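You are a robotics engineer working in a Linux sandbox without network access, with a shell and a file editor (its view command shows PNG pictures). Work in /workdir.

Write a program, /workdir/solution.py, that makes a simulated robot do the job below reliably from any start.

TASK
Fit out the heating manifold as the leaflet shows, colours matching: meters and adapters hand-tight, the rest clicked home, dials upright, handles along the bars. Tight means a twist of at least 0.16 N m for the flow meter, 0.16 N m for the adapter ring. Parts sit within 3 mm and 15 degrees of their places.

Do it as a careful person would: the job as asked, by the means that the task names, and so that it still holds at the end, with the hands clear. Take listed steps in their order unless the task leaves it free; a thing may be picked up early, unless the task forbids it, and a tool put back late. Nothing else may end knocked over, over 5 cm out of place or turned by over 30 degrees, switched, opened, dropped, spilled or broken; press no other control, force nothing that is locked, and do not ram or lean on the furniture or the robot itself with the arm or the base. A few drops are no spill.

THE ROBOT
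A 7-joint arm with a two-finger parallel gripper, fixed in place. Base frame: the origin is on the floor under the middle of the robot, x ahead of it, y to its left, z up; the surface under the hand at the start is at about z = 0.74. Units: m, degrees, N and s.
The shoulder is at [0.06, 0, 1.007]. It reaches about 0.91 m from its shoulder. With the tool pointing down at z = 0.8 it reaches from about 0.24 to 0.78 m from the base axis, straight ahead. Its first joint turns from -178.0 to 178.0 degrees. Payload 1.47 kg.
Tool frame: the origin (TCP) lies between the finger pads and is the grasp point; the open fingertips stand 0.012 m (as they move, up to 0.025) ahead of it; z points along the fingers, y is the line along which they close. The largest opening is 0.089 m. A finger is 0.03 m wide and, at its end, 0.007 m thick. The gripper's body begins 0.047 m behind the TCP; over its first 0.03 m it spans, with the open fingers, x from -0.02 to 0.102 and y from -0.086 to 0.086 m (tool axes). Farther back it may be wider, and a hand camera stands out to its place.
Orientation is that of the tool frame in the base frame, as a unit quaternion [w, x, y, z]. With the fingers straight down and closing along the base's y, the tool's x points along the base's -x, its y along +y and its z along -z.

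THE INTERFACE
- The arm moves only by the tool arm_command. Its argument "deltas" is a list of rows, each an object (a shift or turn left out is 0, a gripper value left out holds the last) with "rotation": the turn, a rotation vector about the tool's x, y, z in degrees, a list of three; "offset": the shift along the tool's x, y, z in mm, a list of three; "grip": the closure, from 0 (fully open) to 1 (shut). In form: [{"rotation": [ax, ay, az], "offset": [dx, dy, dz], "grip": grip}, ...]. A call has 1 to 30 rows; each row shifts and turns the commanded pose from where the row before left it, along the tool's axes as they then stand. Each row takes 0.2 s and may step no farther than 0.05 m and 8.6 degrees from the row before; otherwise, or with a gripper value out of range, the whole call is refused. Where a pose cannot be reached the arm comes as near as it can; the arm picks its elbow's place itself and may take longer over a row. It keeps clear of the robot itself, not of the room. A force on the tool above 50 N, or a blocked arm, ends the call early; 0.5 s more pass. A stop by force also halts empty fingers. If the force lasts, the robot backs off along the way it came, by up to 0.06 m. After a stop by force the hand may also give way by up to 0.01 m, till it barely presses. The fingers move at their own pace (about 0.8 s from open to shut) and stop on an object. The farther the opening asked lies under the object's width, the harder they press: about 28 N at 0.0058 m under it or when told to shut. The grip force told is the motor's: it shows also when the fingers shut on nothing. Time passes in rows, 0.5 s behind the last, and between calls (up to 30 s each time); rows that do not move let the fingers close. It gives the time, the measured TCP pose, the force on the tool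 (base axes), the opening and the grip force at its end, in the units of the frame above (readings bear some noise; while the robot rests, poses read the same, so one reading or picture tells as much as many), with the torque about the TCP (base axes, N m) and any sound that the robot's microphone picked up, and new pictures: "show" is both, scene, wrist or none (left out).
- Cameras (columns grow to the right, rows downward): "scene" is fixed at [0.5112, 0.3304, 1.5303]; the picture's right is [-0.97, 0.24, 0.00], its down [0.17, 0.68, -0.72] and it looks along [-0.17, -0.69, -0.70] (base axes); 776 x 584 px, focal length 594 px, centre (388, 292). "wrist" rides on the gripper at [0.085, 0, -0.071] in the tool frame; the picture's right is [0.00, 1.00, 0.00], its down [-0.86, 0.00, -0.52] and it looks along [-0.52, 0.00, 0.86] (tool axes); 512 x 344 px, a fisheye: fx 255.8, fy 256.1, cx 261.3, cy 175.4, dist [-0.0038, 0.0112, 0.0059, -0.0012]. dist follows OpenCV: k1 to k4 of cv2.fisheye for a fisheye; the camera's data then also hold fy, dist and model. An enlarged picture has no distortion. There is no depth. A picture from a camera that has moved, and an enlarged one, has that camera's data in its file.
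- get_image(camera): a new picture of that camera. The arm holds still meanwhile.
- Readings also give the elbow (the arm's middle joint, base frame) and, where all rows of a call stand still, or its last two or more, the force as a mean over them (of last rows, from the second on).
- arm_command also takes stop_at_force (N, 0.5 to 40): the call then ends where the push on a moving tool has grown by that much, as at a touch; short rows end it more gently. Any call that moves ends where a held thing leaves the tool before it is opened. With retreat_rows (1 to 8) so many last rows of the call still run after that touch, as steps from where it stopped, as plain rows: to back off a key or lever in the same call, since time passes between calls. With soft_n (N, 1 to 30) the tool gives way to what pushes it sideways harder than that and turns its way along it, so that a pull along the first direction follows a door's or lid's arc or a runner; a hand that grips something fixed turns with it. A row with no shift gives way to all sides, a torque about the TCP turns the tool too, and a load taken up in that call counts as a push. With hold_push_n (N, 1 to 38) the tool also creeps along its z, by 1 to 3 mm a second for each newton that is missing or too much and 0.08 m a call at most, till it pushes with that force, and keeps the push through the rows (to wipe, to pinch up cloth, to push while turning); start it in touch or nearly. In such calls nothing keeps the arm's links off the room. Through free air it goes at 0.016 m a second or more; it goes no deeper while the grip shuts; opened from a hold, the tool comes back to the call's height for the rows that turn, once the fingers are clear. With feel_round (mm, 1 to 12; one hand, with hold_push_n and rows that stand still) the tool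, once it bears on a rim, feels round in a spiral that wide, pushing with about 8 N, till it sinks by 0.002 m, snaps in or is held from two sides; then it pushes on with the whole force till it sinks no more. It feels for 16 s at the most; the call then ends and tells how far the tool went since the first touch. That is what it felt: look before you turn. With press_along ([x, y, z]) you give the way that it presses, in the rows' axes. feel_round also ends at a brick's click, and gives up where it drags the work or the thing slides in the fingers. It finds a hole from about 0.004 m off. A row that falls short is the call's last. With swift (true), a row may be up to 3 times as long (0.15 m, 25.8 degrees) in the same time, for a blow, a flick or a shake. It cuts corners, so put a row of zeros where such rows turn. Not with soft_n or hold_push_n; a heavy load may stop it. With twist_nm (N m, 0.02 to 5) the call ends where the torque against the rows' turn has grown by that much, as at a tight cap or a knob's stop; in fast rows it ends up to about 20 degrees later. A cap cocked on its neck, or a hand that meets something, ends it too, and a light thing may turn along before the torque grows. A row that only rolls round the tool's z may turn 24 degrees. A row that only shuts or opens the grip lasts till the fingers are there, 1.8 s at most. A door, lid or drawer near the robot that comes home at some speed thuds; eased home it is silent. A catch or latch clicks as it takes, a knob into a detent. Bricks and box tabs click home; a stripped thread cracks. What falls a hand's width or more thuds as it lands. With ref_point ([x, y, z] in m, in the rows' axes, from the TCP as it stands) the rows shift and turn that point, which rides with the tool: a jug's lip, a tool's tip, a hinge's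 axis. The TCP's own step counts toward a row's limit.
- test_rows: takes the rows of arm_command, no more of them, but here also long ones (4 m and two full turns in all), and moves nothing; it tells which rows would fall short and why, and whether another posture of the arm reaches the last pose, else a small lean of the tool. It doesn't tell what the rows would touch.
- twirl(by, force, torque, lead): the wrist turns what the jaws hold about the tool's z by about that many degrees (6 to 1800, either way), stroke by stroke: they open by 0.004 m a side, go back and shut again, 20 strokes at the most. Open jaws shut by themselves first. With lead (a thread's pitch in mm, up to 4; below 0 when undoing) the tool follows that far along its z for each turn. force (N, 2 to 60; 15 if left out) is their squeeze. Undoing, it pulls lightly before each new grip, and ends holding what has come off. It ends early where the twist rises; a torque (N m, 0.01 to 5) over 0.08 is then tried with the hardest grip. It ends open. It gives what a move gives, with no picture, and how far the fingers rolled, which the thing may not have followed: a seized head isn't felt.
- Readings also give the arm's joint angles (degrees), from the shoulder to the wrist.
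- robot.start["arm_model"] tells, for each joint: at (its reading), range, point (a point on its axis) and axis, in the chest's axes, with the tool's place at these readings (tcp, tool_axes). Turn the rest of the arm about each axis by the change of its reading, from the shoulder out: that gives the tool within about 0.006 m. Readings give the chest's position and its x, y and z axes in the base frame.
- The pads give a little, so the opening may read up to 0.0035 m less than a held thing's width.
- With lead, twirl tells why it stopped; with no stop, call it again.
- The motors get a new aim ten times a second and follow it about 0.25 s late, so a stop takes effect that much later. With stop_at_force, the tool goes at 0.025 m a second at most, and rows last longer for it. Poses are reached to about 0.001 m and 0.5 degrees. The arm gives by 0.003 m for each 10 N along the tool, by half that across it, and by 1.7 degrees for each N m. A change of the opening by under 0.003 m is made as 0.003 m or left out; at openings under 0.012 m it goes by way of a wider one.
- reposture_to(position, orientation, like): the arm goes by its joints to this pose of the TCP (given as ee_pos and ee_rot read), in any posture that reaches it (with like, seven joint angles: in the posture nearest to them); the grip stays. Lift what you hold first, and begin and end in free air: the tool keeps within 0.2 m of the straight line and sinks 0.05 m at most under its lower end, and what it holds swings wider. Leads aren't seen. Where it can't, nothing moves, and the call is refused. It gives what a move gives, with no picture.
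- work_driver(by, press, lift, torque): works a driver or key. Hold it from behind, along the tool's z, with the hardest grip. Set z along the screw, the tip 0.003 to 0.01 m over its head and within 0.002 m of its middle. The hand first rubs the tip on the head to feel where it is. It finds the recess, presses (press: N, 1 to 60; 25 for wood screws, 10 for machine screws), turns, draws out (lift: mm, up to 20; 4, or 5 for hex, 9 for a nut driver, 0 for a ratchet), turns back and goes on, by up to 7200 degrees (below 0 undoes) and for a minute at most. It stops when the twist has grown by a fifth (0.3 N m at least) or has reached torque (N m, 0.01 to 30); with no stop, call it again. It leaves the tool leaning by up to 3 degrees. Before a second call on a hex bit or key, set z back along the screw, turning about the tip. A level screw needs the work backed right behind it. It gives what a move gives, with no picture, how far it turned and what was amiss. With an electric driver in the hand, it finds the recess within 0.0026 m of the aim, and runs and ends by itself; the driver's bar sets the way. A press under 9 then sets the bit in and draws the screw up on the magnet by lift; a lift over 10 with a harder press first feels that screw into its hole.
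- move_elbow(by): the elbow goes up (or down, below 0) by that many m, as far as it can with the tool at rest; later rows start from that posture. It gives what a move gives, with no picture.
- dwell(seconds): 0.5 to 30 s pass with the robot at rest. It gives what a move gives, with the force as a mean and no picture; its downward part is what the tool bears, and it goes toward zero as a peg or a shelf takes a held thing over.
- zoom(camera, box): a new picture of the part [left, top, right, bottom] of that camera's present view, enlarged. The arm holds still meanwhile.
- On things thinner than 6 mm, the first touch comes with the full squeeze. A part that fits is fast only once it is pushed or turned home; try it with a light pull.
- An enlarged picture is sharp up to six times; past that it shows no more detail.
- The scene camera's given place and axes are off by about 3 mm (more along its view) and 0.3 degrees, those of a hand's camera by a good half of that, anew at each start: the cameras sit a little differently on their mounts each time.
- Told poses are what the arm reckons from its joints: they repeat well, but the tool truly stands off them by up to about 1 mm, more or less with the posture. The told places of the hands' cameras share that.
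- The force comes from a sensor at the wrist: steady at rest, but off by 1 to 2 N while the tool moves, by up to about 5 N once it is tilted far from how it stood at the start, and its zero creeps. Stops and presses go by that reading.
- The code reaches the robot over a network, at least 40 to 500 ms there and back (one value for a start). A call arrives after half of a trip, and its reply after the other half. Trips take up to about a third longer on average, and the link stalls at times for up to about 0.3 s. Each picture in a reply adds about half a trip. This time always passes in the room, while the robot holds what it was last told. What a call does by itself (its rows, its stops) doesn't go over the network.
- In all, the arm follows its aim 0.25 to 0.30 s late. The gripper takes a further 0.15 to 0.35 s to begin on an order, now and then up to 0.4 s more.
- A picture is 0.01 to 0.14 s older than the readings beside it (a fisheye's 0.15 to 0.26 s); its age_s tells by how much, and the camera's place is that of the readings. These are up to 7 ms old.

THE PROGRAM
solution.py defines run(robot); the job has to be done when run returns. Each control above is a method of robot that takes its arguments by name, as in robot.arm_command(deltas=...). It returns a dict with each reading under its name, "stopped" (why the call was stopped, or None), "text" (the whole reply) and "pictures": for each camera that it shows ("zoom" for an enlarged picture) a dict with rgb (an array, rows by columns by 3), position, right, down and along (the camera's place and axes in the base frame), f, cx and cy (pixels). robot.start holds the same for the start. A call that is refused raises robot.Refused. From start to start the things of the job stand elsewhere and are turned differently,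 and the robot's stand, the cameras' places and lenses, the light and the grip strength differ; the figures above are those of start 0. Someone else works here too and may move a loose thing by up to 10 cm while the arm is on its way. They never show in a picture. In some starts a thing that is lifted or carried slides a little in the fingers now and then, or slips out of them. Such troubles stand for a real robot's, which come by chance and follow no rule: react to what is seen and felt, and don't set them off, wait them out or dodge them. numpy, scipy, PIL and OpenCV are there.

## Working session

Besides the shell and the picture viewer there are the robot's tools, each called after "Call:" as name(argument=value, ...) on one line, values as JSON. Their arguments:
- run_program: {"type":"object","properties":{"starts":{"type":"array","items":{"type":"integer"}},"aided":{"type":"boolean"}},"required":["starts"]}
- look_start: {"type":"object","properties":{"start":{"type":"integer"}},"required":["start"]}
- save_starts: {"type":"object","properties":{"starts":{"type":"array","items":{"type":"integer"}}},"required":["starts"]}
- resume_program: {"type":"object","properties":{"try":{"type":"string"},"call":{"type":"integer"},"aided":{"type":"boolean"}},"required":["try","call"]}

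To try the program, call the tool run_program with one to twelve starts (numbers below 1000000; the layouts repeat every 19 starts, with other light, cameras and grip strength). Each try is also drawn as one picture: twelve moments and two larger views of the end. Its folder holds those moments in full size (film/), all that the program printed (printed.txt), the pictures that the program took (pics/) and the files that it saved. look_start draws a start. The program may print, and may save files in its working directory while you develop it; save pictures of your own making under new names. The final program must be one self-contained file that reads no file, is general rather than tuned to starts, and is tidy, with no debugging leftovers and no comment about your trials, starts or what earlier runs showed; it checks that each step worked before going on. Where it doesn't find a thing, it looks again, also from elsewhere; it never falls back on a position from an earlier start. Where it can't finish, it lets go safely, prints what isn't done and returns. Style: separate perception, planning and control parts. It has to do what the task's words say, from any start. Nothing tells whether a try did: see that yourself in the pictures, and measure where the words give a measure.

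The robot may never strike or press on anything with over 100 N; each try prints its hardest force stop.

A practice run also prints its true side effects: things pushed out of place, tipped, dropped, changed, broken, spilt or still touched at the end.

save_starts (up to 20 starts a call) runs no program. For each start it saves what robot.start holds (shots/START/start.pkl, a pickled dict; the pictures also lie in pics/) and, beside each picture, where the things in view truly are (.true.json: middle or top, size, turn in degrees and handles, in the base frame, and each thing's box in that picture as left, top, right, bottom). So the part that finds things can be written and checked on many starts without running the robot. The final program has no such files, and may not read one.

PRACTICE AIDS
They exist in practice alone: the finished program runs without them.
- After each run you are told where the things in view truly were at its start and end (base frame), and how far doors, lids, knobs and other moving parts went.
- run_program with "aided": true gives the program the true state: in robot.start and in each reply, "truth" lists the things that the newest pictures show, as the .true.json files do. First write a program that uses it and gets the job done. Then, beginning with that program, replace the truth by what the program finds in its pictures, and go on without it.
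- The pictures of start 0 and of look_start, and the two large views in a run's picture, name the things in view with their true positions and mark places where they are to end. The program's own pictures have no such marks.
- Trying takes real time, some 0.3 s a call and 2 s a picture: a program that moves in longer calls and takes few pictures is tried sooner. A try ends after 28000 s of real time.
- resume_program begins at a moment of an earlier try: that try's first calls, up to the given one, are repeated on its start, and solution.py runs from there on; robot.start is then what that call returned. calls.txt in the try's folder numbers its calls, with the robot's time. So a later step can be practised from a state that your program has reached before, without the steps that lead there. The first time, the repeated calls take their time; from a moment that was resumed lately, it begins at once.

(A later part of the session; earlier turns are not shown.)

```bash
cd /workdir; cat src/c_perception.py
```

```text
# =============================================================================
# Perception
# =============================================================================

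class View:
    """A picture, the camera that took it, and what is known to block its sight."""

    def __init__(self, picture, mount=np.eye(4), grey=None, screens=()):
        self.rgb = np.asarray(picture["rgb"], np.float32)
        self.told = np.eye(4)
        axes = np.array([picture["right"], picture["down"], picture["along"]], float).T
        self.told[:3, :3] = Rotation.from_matrix(axes).as_matrix()
        self.told[:3, 3] = 1000 * np.asarray(picture["position"])
        self.pose = self.told @ mount
        self.focal = np.array([picture["f"], picture.get("fy") or picture["f"]])
        self.centre = np.array([picture["cx"], picture["cy"]]) - 0.5
        self.fisheye = picture.get("dist")
        self.screens = list(screens)
        self.known_slopes = {}
        self.grey = np.median(self.rgb[::4, ::4].reshape(-1, 3), 0) if grey is None else grey

    @property
    def eye(self):
        return self.pose[:3, 3]

    def bent(self, angle):
        return angle * np.polyval([*self.fisheye[::-1], 1], angle ** 2)

    def pixels(self, local):
        """Where points given in the camera's frame show."""
        if self.fisheye is None:
            return self.centre + self.focal * local[..., :2] / np.maximum(local[..., 2:], 1e-3)
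        off = norm(local[..., :2], axis=-1, keepdims=True) + 1e-9
        return self.centre + self.focal * local[..., :2] / off * self.bent(np.arctan2(off, local[..., 2:]))

    def project(self, points):
        return self.pixels(mapped(inv(self.pose), points))

    def on_level(self, pixels, height):
        """The points at that height which the pixels look at."""
        flat = (pixels - self.centre) / self.focal
        ahead = np.ones_like(flat[..., :1])
        if self.fisheye is not None:
            angles = np.linspace(0, 1.5, 200)
            angle = np.interp(norm(flat, axis=-1, keepdims=True), self.bent(angles), angles)
            flat, ahead = unit(flat) * np.sin(angle), np.cos(angle)
        rays = np.concatenate([flat, ahead], -1) @ self.pose[:3, :3].T
        return self.eye + rays * (height - self.eye[2]) / np.minimum(rays[..., 2:], -0.02)

    def contains(self, pixels, margin=2):
        return ((pixels > margin) & (pixels < np.array(self.rgb.shape[1::-1]) - 1 - margin)).all(-1)

    @staticmethod
    def sample(image, pixels):
        """Interpolates an image at a two-dimensional array of pixels."""
        return cv2.remap(image, pixels.astype(np.float32), None, cv2.INTER_LINEAR, borderValue=0)

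    @cached_property
    def balanced(self):
        """The picture with the table's grey at 1."""
        return cv2.GaussianBlur((self.rgb + 2) / (self.grey + 2).astype(np.float32), (0, 0), 0.6)

    def shows(self, points):
        """Whether each point lies in the picture with nothing known in front of it."""
        shown = self.contains(self.project(points), 4)
        for screen in self.screens:
            shown &= ~screen.hides(points, self.eye)
        return shown

    def slopes(self, scale):
        """The products xx, xy and yy of the picture's slopes per mm, for things of `scale` pixels a mm."""
        scale = 1.25 ** np.round(np.log(scale) / np.log(1.25))
        if scale not in self.known_slopes:
            smooth = cv2.GaussianBlur(self.balanced, (0, 0), 0.25 * scale)
            y, x = (slope * scale / (smooth.mean(2, keepdims=True) + 0.4) for slope in np.gradient(smooth, axis=(0, 1)))
            products = np.stack([(x * x).sum(2), (x * y).sum(2), (y * y).sum(2)], -1).astype(np.float32)
            self.known_slopes[scale] = cv2.GaussianBlur(products, (0, 0), 0.4 * scale)
        return self.known_slopes[scale]

    @cached_property
    def hsv(self):
        return cv2.split(cv2.cvtColor(self.balanced, cv2.COLOR_RGB2HSV))

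    def tint(self, middle, width, least):
        """How well each pixel lies in a range of hues with at least that saturation, from 0 to 1."""
        hue, saturation, value = self.hsv
        return ramp(np.abs(wrap(hue - middle)), width + 5, width) * ramp(saturation, least - 0.1, least + 0.1) * ramp(value, 0.1, 0.2)

    @cached_property
    def colours(self):
        """For each of COLOURS, how much each pixel looks like it, from 0 to 1."""
        (_, saturation, value), tint = self.hsv, self.tint
        pixel = (self.eye[2] - TABLE) / self.focal[0]
        small = cv2.resize(np.clip(100 * value, 60, 135).astype(np.uint8), None, fx=pixel / 5, fy=pixel / 5, interpolation=cv2.INTER_AREA)
        ground = cv2.resize(cv2.medianBlur(small, 21), value.shape[::-1]).astype(np.float32) / 100
        plain = ramp(saturation, 0.35, 0.22)
        ridge = value / cv2.GaussianBlur(value, (0, 0), 2.5 / pixel)
        return np.stack([tint(0, 10, 0.42), tint(25, 7, 0.55), tint(45, 8, 0.48), tint(135, 28, 0.24),
                         tint(220, 15, 0.42), tint(270, 20, 0.28), plain * ramp(value / ground, 1.0, 1.2),
                         ramp(saturation, 0.5, 0.35) * ramp(value / ground, 0.85, 0.65), plain * ramp(ridge, 0.95, 1.15)]).astype(np.float32)


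def telling(colours, upward):
    """How much a surface's colour tells: white that faces sideways looks as grey as the table."""
    return np.where(colours == COLOURS.index("white"), ramp(upward, 0.05, 0.45), 1)


def colour_match(view, evidence, shape, poses, most=400):
    """For each pose, the seen area (mm2) of the shape that the evidence speaks for less that
    which it speaks against, and the whole area that faces the camera."""
    points, normals, areas, colours = (column[:most] for column in shape.skin)
    areas = areas * max(1, len(shape.skin[0]) / most)
    local = inv(view.pose) @ poses
    seen = mapped(local, points)
    facing = areas * np.maximum(0, -(normals @ local[:, :3, :3].swapaxes(1, 2) * unit(seen)).sum(-1))
    facing *= telling(colours, poses[:, 2, :3] @ normals.T)
    pixels = view.pixels(seen)
    votes = np.zeros(facing.shape)
    for colour in np.unique(colours):
        votes[:, colours == colour] = view.sample(evidence[colour], pixels[:, colours == colour])
    return (votes * facing).sum(1), facing.sum(1)


def climb(score, pose, pivot, strides, rounds=4):
    """Moves a pose uphill on `score` in ever smaller strides."""
    strides = np.array(strides, float)
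    moves = grid(*[(0, -1, 1) if stride else (0,) for stride in strides])
    place = np.zeros(6)
    for _ in range(rounds):
        for _ in range(8):
            best = np.argmax(score(nudged(pose, place + moves * strides, pivot)))
            place += moves[best] * strides
            if best == 0:
                break
        strides /= 2
    return nudged(pose, place, pivot)


def nearest_edges(view, pixels, normals, gate):
    """For each pixel, the way along its normal to a strong, near edge, and that edge's strength."""
    steps = np.arange(-2 * gate - 1.5, 2 * gate + 1.6, 0.5)
    profile = view.sample(view.balanced, pixels[:, None] + steps[:, None] * normals[:, None])
    level = (profile[:, 2:] + profile[:, :-2]).mean(-1) / 2 + 0.4
    slope = norm(profile[:, 2:] - profile[:, :-2], axis=-1) / level
    before, here, after = slope[:, :-2], slope[:, 1:-1], slope[:, 2:]
    places = steps[2:-2] + 0.25 * (before - after) / np.minimum(before - 2 * here + after, -1e-6)
    peaks = np.where((here >= before) & (here > after), here, 0)
    best = (np.sqrt(peaks) * np.exp(-0.5 * (steps[2:-2] / gate) ** 2)).argmax(1)[:, None]
    return np.take_along_axis(places, best, 1)[:, 0], np.take_along_axis(peaks, best, 1)[:, 0]


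def fit_edges(views, shape, relative, spread, gates=(1.2, 0.8, 0.6, 0.4, 0.4), start=None):
    """Finds the unknowns for which the shape's edges lie on those in the views.

    relative(unknowns, view) is the shape's pose in that camera's frame, and `spread` says how far
    from zero each unknown is expected. Returns them and the share of the edges that were found.
    """
    spread = np.maximum(np.asarray(spread, float), 1e-4)
    unknowns = np.zeros(len(spread)) if start is None else np.array(start, float)
    found = 0.0
    for gate in gates:
        rows, misses, weights = [], [], []
        for view in views:
            local = relative(unknowns, view)
            points, directions = shape.edges(inv(local)[:3, 3])
            shown = view.shows(mapped(view.pose @ local, points))
            points, directions = points[shown], directions[shown]
            if len(points) < 10:
                continue
            pixels = view.pixels(mapped(local, points))
            normals = unit(view.pixels(mapped(local, points + 0.05 * directions)) - pixels)[:, ::-1] * [1, -1]
            scale = view.focal[0] / np.median(norm(mapped(local, points), axis=1))
            miss, strength = nearest_edges(view, pixels, normals, max(1.0, gate * scale))
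            slopes = [((view.pixels(mapped(relative(unknowns + 0.01 * axis, view), points)) - pixels) * normals).sum(1) / 0.01
                      for axis in np.eye(len(spread))]
            noise = max(0.5, 0.15 * scale)
            rows.append(np.array(slopes).T / noise)
            misses.append(miss / noise)
            weights.append(ramp(strength, 0.02, 0.12))
        if not rows:
            break
        rows, misses, weights = np.concatenate(rows), np.concatenate(misses), np.concatenate(weights)
        step = np.zeros(len(spread))
        for _ in range(4):
            trust = 0.1 * weights / (1 + ((misses - rows @ step) * 0.4 / gate) ** 2)
            step = np.linalg.solve(rows.T * trust @ rows + np.diag(spread ** -2), rows.T * trust @ misses - unknowns / spread ** 2)
        unknowns += step
        found = np.mean((weights > 0.2) & (np.abs(misses - rows @ step) < 2))
    return unknowns, found


def spot_manifold(view):
    """The manifold's rough pose from any view of the bench, and how well it fits, up to about 1."""
    cell = 4.0
    xs, ys = np.arange(-300, 1100, cell), np.arange(-1000, 1000, cell)

    def plan_view(image, height):
        return view.sample(image, view.project(grid(xs, ys, [TABLE + height])).reshape(len(xs), len(ys), 2))

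    def stencil(inside, outside):
        return (inside / inside.sum() - outside / outside.sum()).astype(np.float32)

    hue, saturation, _ = view.hsv
    wood = plan_view((ramp(saturation, 0.1, 0.35) * (np.abs(hue - 38) < 18)).astype(np.float32), 12)
    brass = (ramp(saturation, 0.55, 0.68) * (np.abs(hue - 43) < 14)).astype(np.float32)
    bosses = [(plan_view(brass, BAR_TOP[FLOW] + 8), PORTS + (VENT_PORT,), FLOW),
              (plan_view(brass, BAR_TOP[RETURN] + 9), PORTS, RETURN)]
    span = np.arange(-64, 65) * cell
    best = (-1.0, np.eye(4))
    for heading in range(0, 360, 3):
        x, y, _ = mapped(turn(z=-heading), grid(span, span, [0])).T.reshape(3, len(span), len(span))
        off = np.maximum(np.abs(x + 17) - 183, np.abs(y) - 83)
        score = cv2.filter2D(wood, -1, stencil(off < 0, (off > 5) & (off < 30)), borderType=cv2.BORDER_CONSTANT)
        for image, places, bar in bosses:
            off = np.min([np.hypot(x - place, y - bar) for place in places], 0)
            score += 0.4 * cv2.filter2D(image, -1, stencil(off < 12, (off > 18) & (off < 28)), borderType=cv2.BORDER_CONSTANT)
        i, j = np.unravel_index(score.argmax(), score.shape)
        pose = shift(xs[i], ys[j], TABLE) @ turn(z=heading)
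        faces_robot = inv(pose)[1, 3] < 0
        if faces_robot and score[i, j] > best[0]:
            best = (score[i, j], pose)
    return best[1], best[0]


def calibrate(views, rough):
    """Fits the manifold's pose and the hand camera's true seat on its mount to close views.

    Returns both and the share of the manifold's edges that were found."""
    spread = np.array([20, 20, 0.6, 0, 0, 5, 4, 4, 5, 0.25, 0.25, 0.25]) + 1e-4

    def relative(unknowns, view):
        return inv(view.told @ motion(unknowns[6:])) @ rough @ motion(unknowns[:6])

    bosses = np.array([lathe.origin + lathe.corners[:, 1].max() * UP for lathe in MANIFOLD.lathes])
    def score(view, poses):
        return colour_match(view, {COLOURS.index("brass"): brass[view]}, MANIFOLD, poses, 400)[0]

    brass = {view: 2 * view.tint(48, 13, 0.52) - 1 for view in views}
    tries = rough @ motion(grid(np.arange(-40, 41, 4), np.arange(-56, 57, 4), [0], [0], [0], [-4, -2, 0, 2, 4]))
    nearer = tries[sum(score(view, tries) for view in views).argmax()]
    sightings = []
    for view in views:
        pixels = view.project(mapped(climb(partial(score, view), nearer, nearer, [2, 2, 4, 0, 0, 1], 3), bosses))
        sightings.append((view, pixels, view.contains(pixels)))

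    def misses(unknowns):
        return np.concatenate([(view.pixels(mapped(relative(unknowns, view), bosses)) - pixels)[shown].ravel()
                               for view, pixels, shown in sightings] + [unknowns / spread])

    start = least_squares(misses, np.zeros(12), x_scale=spread, loss="soft_l1").x
    unknowns, found = fit_edges(views, MANIFOLD, relative, spread, (1.0, 0.8, 0.6, 0.5, 0.4, 0.4), start)
    return rough @ motion(unknowns[:6]), motion(unknowns[6:]), found


def find_leaflet(view, manifold):
    """The leaflet's pose, found by the brown plan of the manifold on it, or None."""
    hue, saturation, _ = view.hsv
    brown = (ramp(saturation, 0.2, 0.4) * ramp(np.abs(hue - 37), 16, 10)).astype(np.float32)
    points = PLAN_PANEL.pose[:3, 3] + grid(np.arange(-94, 95, 6), np.arange(-42, 43, 4), [0])
    off = PLAN_PANEL.distance(points)
    weights = (off < 0.5) / (off < 0.5).sum() - (off > 0.5) / (off > 0.5).sum()
    lean = turn(x=LEAFLET_LEAN)

    def score(stands):
        return view.sample(brown, view.project(mapped(stands @ lean, points))) @ weights

    stands = manifold @ motion(grid(np.arange(-150, 151, 15), np.arange(150, 351, 10), [0], [0], [0], np.arange(-24, 25, 8)))
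    stand = stands[score(stands).argmax()]
    stand = climb(score, stand, stand @ shift(x=100), [6, 6, 0, 0, 0, 3])
    if score(stand[None])[0] < 0.3:
        return None
    steps, _ = fit_edges([view], Shape([], [SHEET, PLAN_PANEL]), lambda steps, view: inv(view.pose) @ stand @ motion(steps) @ lean,
                         [10, 10, 0, 0, 0, 3], (6, 4, 3, 2, 2))
    return stand @ motion(steps) @ lean


def read_actuator_order(view, leaflet):
    """The actuators' colours on the leaflet's plan, from the valve end on, or None."""
    ring = mapped(turn(z=np.arange(0, 360, 15)), [6.0, 0, 0])
    pixels = view.project(mapped(leaflet, np.array([ring + [x, y, 0] for x, y in PLAN_VALVES])))
    shares = {colour: view.sample(view.colours[COLOURS.index(colour)], pixels).mean(1) for colour in ACTUATORS}
    order = max(itertools.permutations(ACTUATORS), key=lambda order: sum(shares[c][i] for i, c in enumerate(order)))
    return order if sum(shares[colour][i] > 0.4 for i, colour in enumerate(order)) >= 2 else None


def edge_match(view, shape, poses):
    """For poses near the first, how well the shape's edges fall on edges of the same direction."""
< truncated lines 288-305 >
...vot), found)


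def with_dial_read(view, part):
    """The part; a thermometer turned so that the coloured field of its dial lies toward its -y."""
    if part.kind not in THERMOMETERS.values():
        return part
    angles = np.arange(0, 360, 4)
    spokes = mapped(part.pose @ turn(z=angles), grid([0], -np.arange(6, 12.1, 1), [part.kind.height]))
    share = view.sample(view.colours[COLOURS.index(part.kind.colour)], view.project(spokes)).mean(1)
    pull = np.maximum(share - share.max() / 4, 0) @ np.exp(1j * np.radians(angles))
    return Part(part.kind, part.pose @ turn(z=np.angle(pull, deg=True)), part.match)


def agreement(view, kind, poses):
    """For poses near the first, how well a part's edges and colours agree with the view."""
    area, whole = colour_match(view, view.colours, kind.shape, poses)
    return edge_match(view, kind.shape, poses) + 0.3 * area / whole


def as_pinched(view, part, pinch):
    """The part as the fingers have shut on it; `pinch` is the tool's frame at the line between the pads."""
    steps = grid(np.arange(-4, 4.1, 0.5), np.arange(-1, 1.1, 0.5), [0], [0], [0], [0])
    poses = nudged(part.pose, steps[np.argsort(norm(steps, axis=1))], pinch)
    return refined(view, Part(part.kind, poses[agreement(view, part.kind, poses).argmax()]), pinch, [1, 0.6, 0.2, 0.15, 0.2, 0.5])


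def as_slid(view, part, pinch):
    """The held part if it has slid, or swung about the line between the pads, and else None."""
    def rating(guess):
        return agreement(view, part.kind, guess.pose[None])[0] + 0.5 * guess.match

    slides = grid(np.arange(-9, 9.1, 1.5), [0], np.arange(-9, 15.1, 1.5), [0], [0], [0])
    slides = slides[np.argsort(norm(slides, axis=1))]
    guesses = []
    for swing in np.arange(-48, 49, 4):
        poses = nudged(part.pose, slides + swing * np.eye(6)[4], pinch)
        scores = agreement(view, part.kind, poses) - 0.002 * norm(slides, axis=1) - 0.0005 * abs(swing)
        guesses.append((scores.max(), Part(part.kind, poses[scores.argmax()])))
    guesses = [guess for _, guess in sorted(guesses, key=lambda guess: -guess[0])[:4]]
    slid = max((refined(view, guess, pinch, [1.5, 0.3, 1.5, 0.3, 3, 0.5]) for guess in guesses), key=rating)
    steady = refined(view, part, pinch, [0.2, 0.2, 0.2, 0.15, 0.2, 0.3])
    before, after = (view.project(mapped(guess.pose, part.kind.extremes)) for guess in (part, slid))
    way = norm(after - before, axis=1).max() * norm(part.middle - view.eye) / view.focal[0]
    return slid if way > 1.2 and rating(slid) > rating(steady) + 0.08 + 0.1 / way else None


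def find_seated(view, seat, manifold):
    """The part that stands on a seat's axis, or None."""
    guesses = []
    for facing in range(0, 180, 10) if seat.kind.shape.blocks else [0]:
        poses = seat.pose(manifold, np.arange(seat.home, seat.mouth + 2, 0.5)) @ turn(z=facing)
        scores = agreement(view, seat.kind, poses)
        guesses.append((scores.max(), poses[scores.argmax()]))
    _, pose = max(guesses, key=lambda guess: guess[0])
    part = refined(view, Part(seat.kind, pose), pose, [0.5, 0.5, 1, 3, 3, 3])
    (area,), (whole,) = colour_match(view, view.colours, seat.kind.shape, part.pose[None])
    return with_dial_read(view, part) if part.match > 0.55 and area > 0.4 * whole else None


def refit_manifold(view, manifold):
    """The manifold's pose as the arm reckons it in its present posture."""
    back = inv(view.pose)
    steps, found = fit_edges([view], MANIFOLD, lambda steps, _: back @ manifold @ motion(steps), [0.8, 0.8, 0.2, 0, 0, 0], (0.8, 0.6, 0.4, 0.4))
    return manifold @ motion(steps) if found > 0.5 else manifold


class PartFinder:
    """Finds loose parts in one view by matching their models to its colours and edges."""
    CELL = 4.0

    def __init__(self, view, manifold):
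        self.view = view
        self.woodwork = [block.at(manifold) for block in WOODWORK]
        height, width = view.rgb.shape[:2]
        coarse = grid(np.arange(1.5, height, 4), np.arange(1.5, width, 4))[:, ::-1]
        ground = view.on_level(coarse, TABLE + 8)

        def mask(covered):
            covered = cv2.dilate(covered.reshape(-1, (width + 2) // 4).astype(np.uint8), np.ones((2, 2), np.uint8))
            return 1 - cv2.resize(covered, (width, height), interpolation=cv2.INTER_NEAREST).astype(np.float32)

        hidden = (BENCH.at(manifold).distance(ground) > 0) | (view.rgb[1::4, 1::4].max(2).ravel()[:len(ground)] < 4)
        for screen in view.screens:
            hidden |= screen.grown(1.5).hides(ground, view.eye)
        floor = view.on_level(coarse, TABLE + 0.5)
        self.open = mask(hidden)
        bare = mask(np.any([block.hides(floor, view.eye) for block in self.woodwork], 0))
        self.evidence = (2 * view.colours - 1) * self.open
        pale_brass = (2 * view.tint(44, 9, 0.3) - 1) * self.open
        self.evidence[COLOURS.index("brass")] += bare * (pale_brass - self.evidence[COLOURS.index("brass")])
        for colour in ("brass", "orange", "dark"):
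            layer = self.evidence[COLOURS.index(colour)]
            layer *= np.where(layer > 0, 0.3 + 0.7 * bare, 1)

    def score(self, kind, poses, most=400):
        return colour_match(self.view, self.evidence, kind.shape, poses, most)[0]

    def judge(self, part):
        """The area (mm2) that speaks for the part, the area of it that shows, and that area's share of the whole."""
        points, normals, areas, colours = part.kind.shape.skin
        eye = mapped(inv(part.pose), self.view.eye)
        areas = areas * np.maximum(0, (normals * unit(eye - points)).sum(1)) * ~part.kind.shape.hides(points, eye)
        areas *= telling(colours, normals @ part.pose[2, :3])
        pixels = self.view.project(mapped(part.pose, points))[None]
        votes = np.choose(colours, [self.view.sample(layer, pixels)[0] for layer in self.evidence])
        shown = areas @ self.view.sample(self.open, pixels)[0]
        return areas @ votes, max(shown, 1), shown / areas.sum()

    def seeds(self, kind):
        """Places on the table round which the kind's colour shows."""
        scale = self.view.focal[0] / (self.view.eye[2] - TABLE) / 4
        evidence = cv2.resize(np.maximum(self.evidence[COLOURS.index(kind.colour)], 0), None, fx=0.25, fy=0.25, interpolation=cv2.INTER_AREA)
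        blur, least = (14, 0.01) if kind in THERMOMETERS.values() else (9, 0.08)
        marked = cv2.GaussianBlur(evidence, (0, 0), blur * scale) > least
        pixels = np.argwhere(marked.repeat(2, 0).repeat(2, 1))[:, ::-1] * 2.0
        places = self.view.on_level(pixels, TABLE + kind.anchor)[:, :2]
        return np.unique(np.round(places / self.CELL), axis=0) * self.CELL

    def ground(self, points, inset):
        """The height of the table, or of the woodwork less a border, under each point."""
        heights = np.full(points.shape[:-1], TABLE)
        for block in self.woodwork:
            heights[block.distance(points * [1, 1, 0] + block.pose[2, 3] * UP) < -inset] = block.top
        return heights

    def sunken(self, part, inset):
        points = mapped(part.pose, part.kind.outline)
        return (self.ground(points, inset) - points[:, 2]).max() > 1.5

    def settled(self, part):
        """The part as it comes to rest where it lies, wholly or partly, on the woodwork."""
        leans = np.zeros(1) if abs(part.pose[2, 2]) > 0.97 else np.arange(-24, 25, 1.0)
        centre = moved_to(part.pivot(), mapped(part.pose, UP * part.kind.anchor))
        poses = nudged(part.pose, np.outer(leans, np.eye(6)[4]), centre)
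        points = mapped(poses, part.kind.outline)
        rises = (self.ground(points, 1) - points[..., 2]).max(1)
        return Part(part.kind, shift(z=rises.min()) @ poses[rises.argmin()])

    def fitted(self, part):
        """The part slid and turned on the table to where it fits best."""
        turns = 8.0 if part.kind.shape.blocks or abs(part.pose[2, 2]) < 0.97 else 0.0
        pose = climb(lambda poses: self.score(part.kind, poses), part.pose, part.pivot(), [2, 2, 0, 0, 0, turns], 3)
        return Part(part.kind, pose)

    def sharpened(self, part):
        """The part slid and turned to where its edges fit as well."""
        def score(poses):
            area, whole = colour_match(self.view, self.evidence, part.kind.shape, poses)
            return edge_match(self.view, part.kind.shape, poses) + 0.5 * area / whole

        turns = np.arange(-12, 13, 3) if part.kind.shape.blocks or abs(part.pose[2, 2]) < 0.97 else [0]
        steps = np.concatenate([np.zeros((1, 6)), grid(np.arange(-3, 4), np.arange(-3, 4), [0], [0], [0], turns)])
        poses = nudged(part.pose, steps, part.pivot())
        return refined(self.view, Part(part.kind, poses[score(poses).argmax()]), part.pivot(), [1, 1, 0, 0, 0, 3], (0.8, 0.6, 0.5))

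    def guesses(self, kind):
        """Parts of this kind that might lie in the view, each with the odds of its way of resting."""
        places = self.seeds(kind)
        for lean in kind.rests if len(places) else ():
            headings = np.arange(0, 360, 18) if 0 < lean < 180 or kind.shape.blocks else np.zeros(1)
            poses = shift(places[:, 0], places[:, 1], TABLE)[:, None] @ turn(z=headings) @ kind.resting(lean)
            scores = np.concatenate([self.score(kind, some.reshape(-1, 4, 4), 2600 // (len(headings) + 2))
                                     for some in np.array_split(poses, len(poses) // 100 + 1)]).reshape(poses.shape[:2])
            for _ in range(12):
                place, heading = np.unravel_index(scores.argmax(), scores.shape)
                if scores[place, heading] < 30:
                    break
                scores[np.ix_(norm(places - places[place], axis=1) < 24, np.abs(wrap(headings - headings[heading])) < 100)] = 0
                yield self.fitted(Part(kind, poses[place, heading])), 1.0 if lean in kind.rests[:2 if kind.lies else 1] else 0.8

    def parts(self, expected=()):
        """The parts that explain the most of the view without lying in each other, and the shares of them that show."""
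        known = [(Part(part.kind, part.pose), 1.0) for part in expected if self.view.contains(self.view.project(part.middle))]
        guesses = []
        for part, odds in itertools.chain(known, *(self.guesses(kind) for kind in KINDS)):
            area, shown, share = self.judge(part)
            if share < 0.3 or area < 0.2 * shown:
                continue
            flat = self.sharpened(part)
            ways = [] if self.sunken(flat, 4) else [(flat, odds)]
            if self.sunken(flat, 1.5):
                ways.append((self.sharpened(self.settled(self.fitted(self.settled(part)))), 0.9 * odds))
            for part, odds in ways:
                area, shown, share = self.judge(part)
                part.match = odds * np.sqrt(max(area, 0) / shown * edge_match(self.view, part.kind.shape, part.pose[None])[0])
                guesses.append((area * part.match ** 2, part, share))
        found = []
        for _, part, share in sorted(guesses, key=lambda guess: -guess[0]):
            if part.match > 0.28 and not any(overlap(part, other) for other, _ in found):
                found.append((with_dial_read(self.view, part), share))
        return found


def overlap(one, other):
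    """Whether two parts would have to lie in each other."""
    if norm(one.middle - other.middle) > 70:
        return False
    points = mapped(one.pose, np.concatenate([block.grown(-3).surface(5) for block in one.kind.hull if block.half.min() > 4]))
    return min(block.distance(points).min() for block in other.obstacles()) < -2


class Bench:
    """All that is known of the workplace."""

    def __init__(self):
        self.manifold = self.measured = self.leaflet = None
        self.loose, self.seats = [], []

    def place_manifold(self, pose):
        self.manifold = self.measured = pose
        self.leaflet = pose @ shift(y=200) @ turn(x=LEAFLET_LEAN)

    @property
    def fitted(self):
        return [Part(seat.kind, seat.pose(self.manifold)) for seat in self.seats if seat.filled]

    def seat_for(self, kind):
        """The next seat to be filled with such a part."""
        return min((seat for seat in self.seats if seat.kind is kind), key=lambda seat: seat.filled)

    def pipework(self):
        return [block.at(self.manifold) for block in PIPEWORK]

    def screens(self):
        """What hides things from a camera, loose parts aside."""
        fitted = [block.at(part.pose) for part in self.fitted for block in part.kind.hull]
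        return self.pipework() + fitted + [SHEET.at(self.leaflet).grown(6)]

    def fixtures(self):
        """Blocks that hold all but the parts."""
        stand, rise, run = self.leaflet @ turn(x=-LEAFLET_LEAN), np.sin(np.radians(LEAFLET_LEAN)), np.cos(np.radians(LEAFLET_LEAN))
        leaflet = [Block.spanning((-215, 215), (up * run - 3, 200), (0, (up + 8) * rise + 2)).at(stand) for up in range(0, 303, 8)]
        return self.pipework() + [block.at(self.manifold) for block in WOODWORK + [BACK_OF_BENCH]] + leaflet

    def of_kind(self, kind):
        return [part for part in self.loose if part.kind is kind]

    def unfitted(self, kind):
        return kind.count - sum(seat.filled for seat in self.seats if seat.kind is kind)

    def missing(self, kind):
        """How many such parts are neither fitted nor surely known on the bench."""
        return self.unfitted(kind) - sum(part.match > 0.36 for part in self.of_kind(kind))

    def forget(self, part):
        self.loose = [other for other in self.loose if other is not part]

    def take_in(self, view):
        """Brings the list of loose parts up to date with a view, and returns those plainly seen in it."""
        finder = PartFinder(view, self.manifold)
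        found = finder.parts(self.loose)
        plain = [part for part, share in found if share > 0.6]

        def gone(part):
            if any(overlap(part, new) and share > (0.6 if new.match > part.match or new.kind is part.kind else 0.9) for new, share in found):
                return True
            area, shown, share = finder.judge(part)
            hidden = any(block.hides(part.middle, view.eye) for other in plain for block in other.obstacles())
            return share > 0.6 and area < 0.1 * shown and not hidden

        kept = [part for part in self.loose if not gone(part)]
        plain = [part for part in plain if not any(overlap(part, other) for other in kept)]
        for part in kept:
            part.age += 1
        self.loose = []
        for kind in KINDS:
            count = self.unfitted(kind)
            rivals = sorted((part for part in plain + kept if part.kind is kind), key=lambda part: 0.04 * min(part.age, 2) - part.match)
            self.loose += rivals[:count] + [part for part in rivals[count:] if part.match > 0.4 and part.age < 8]
        return [part for part in plain if part in self.loose]
```

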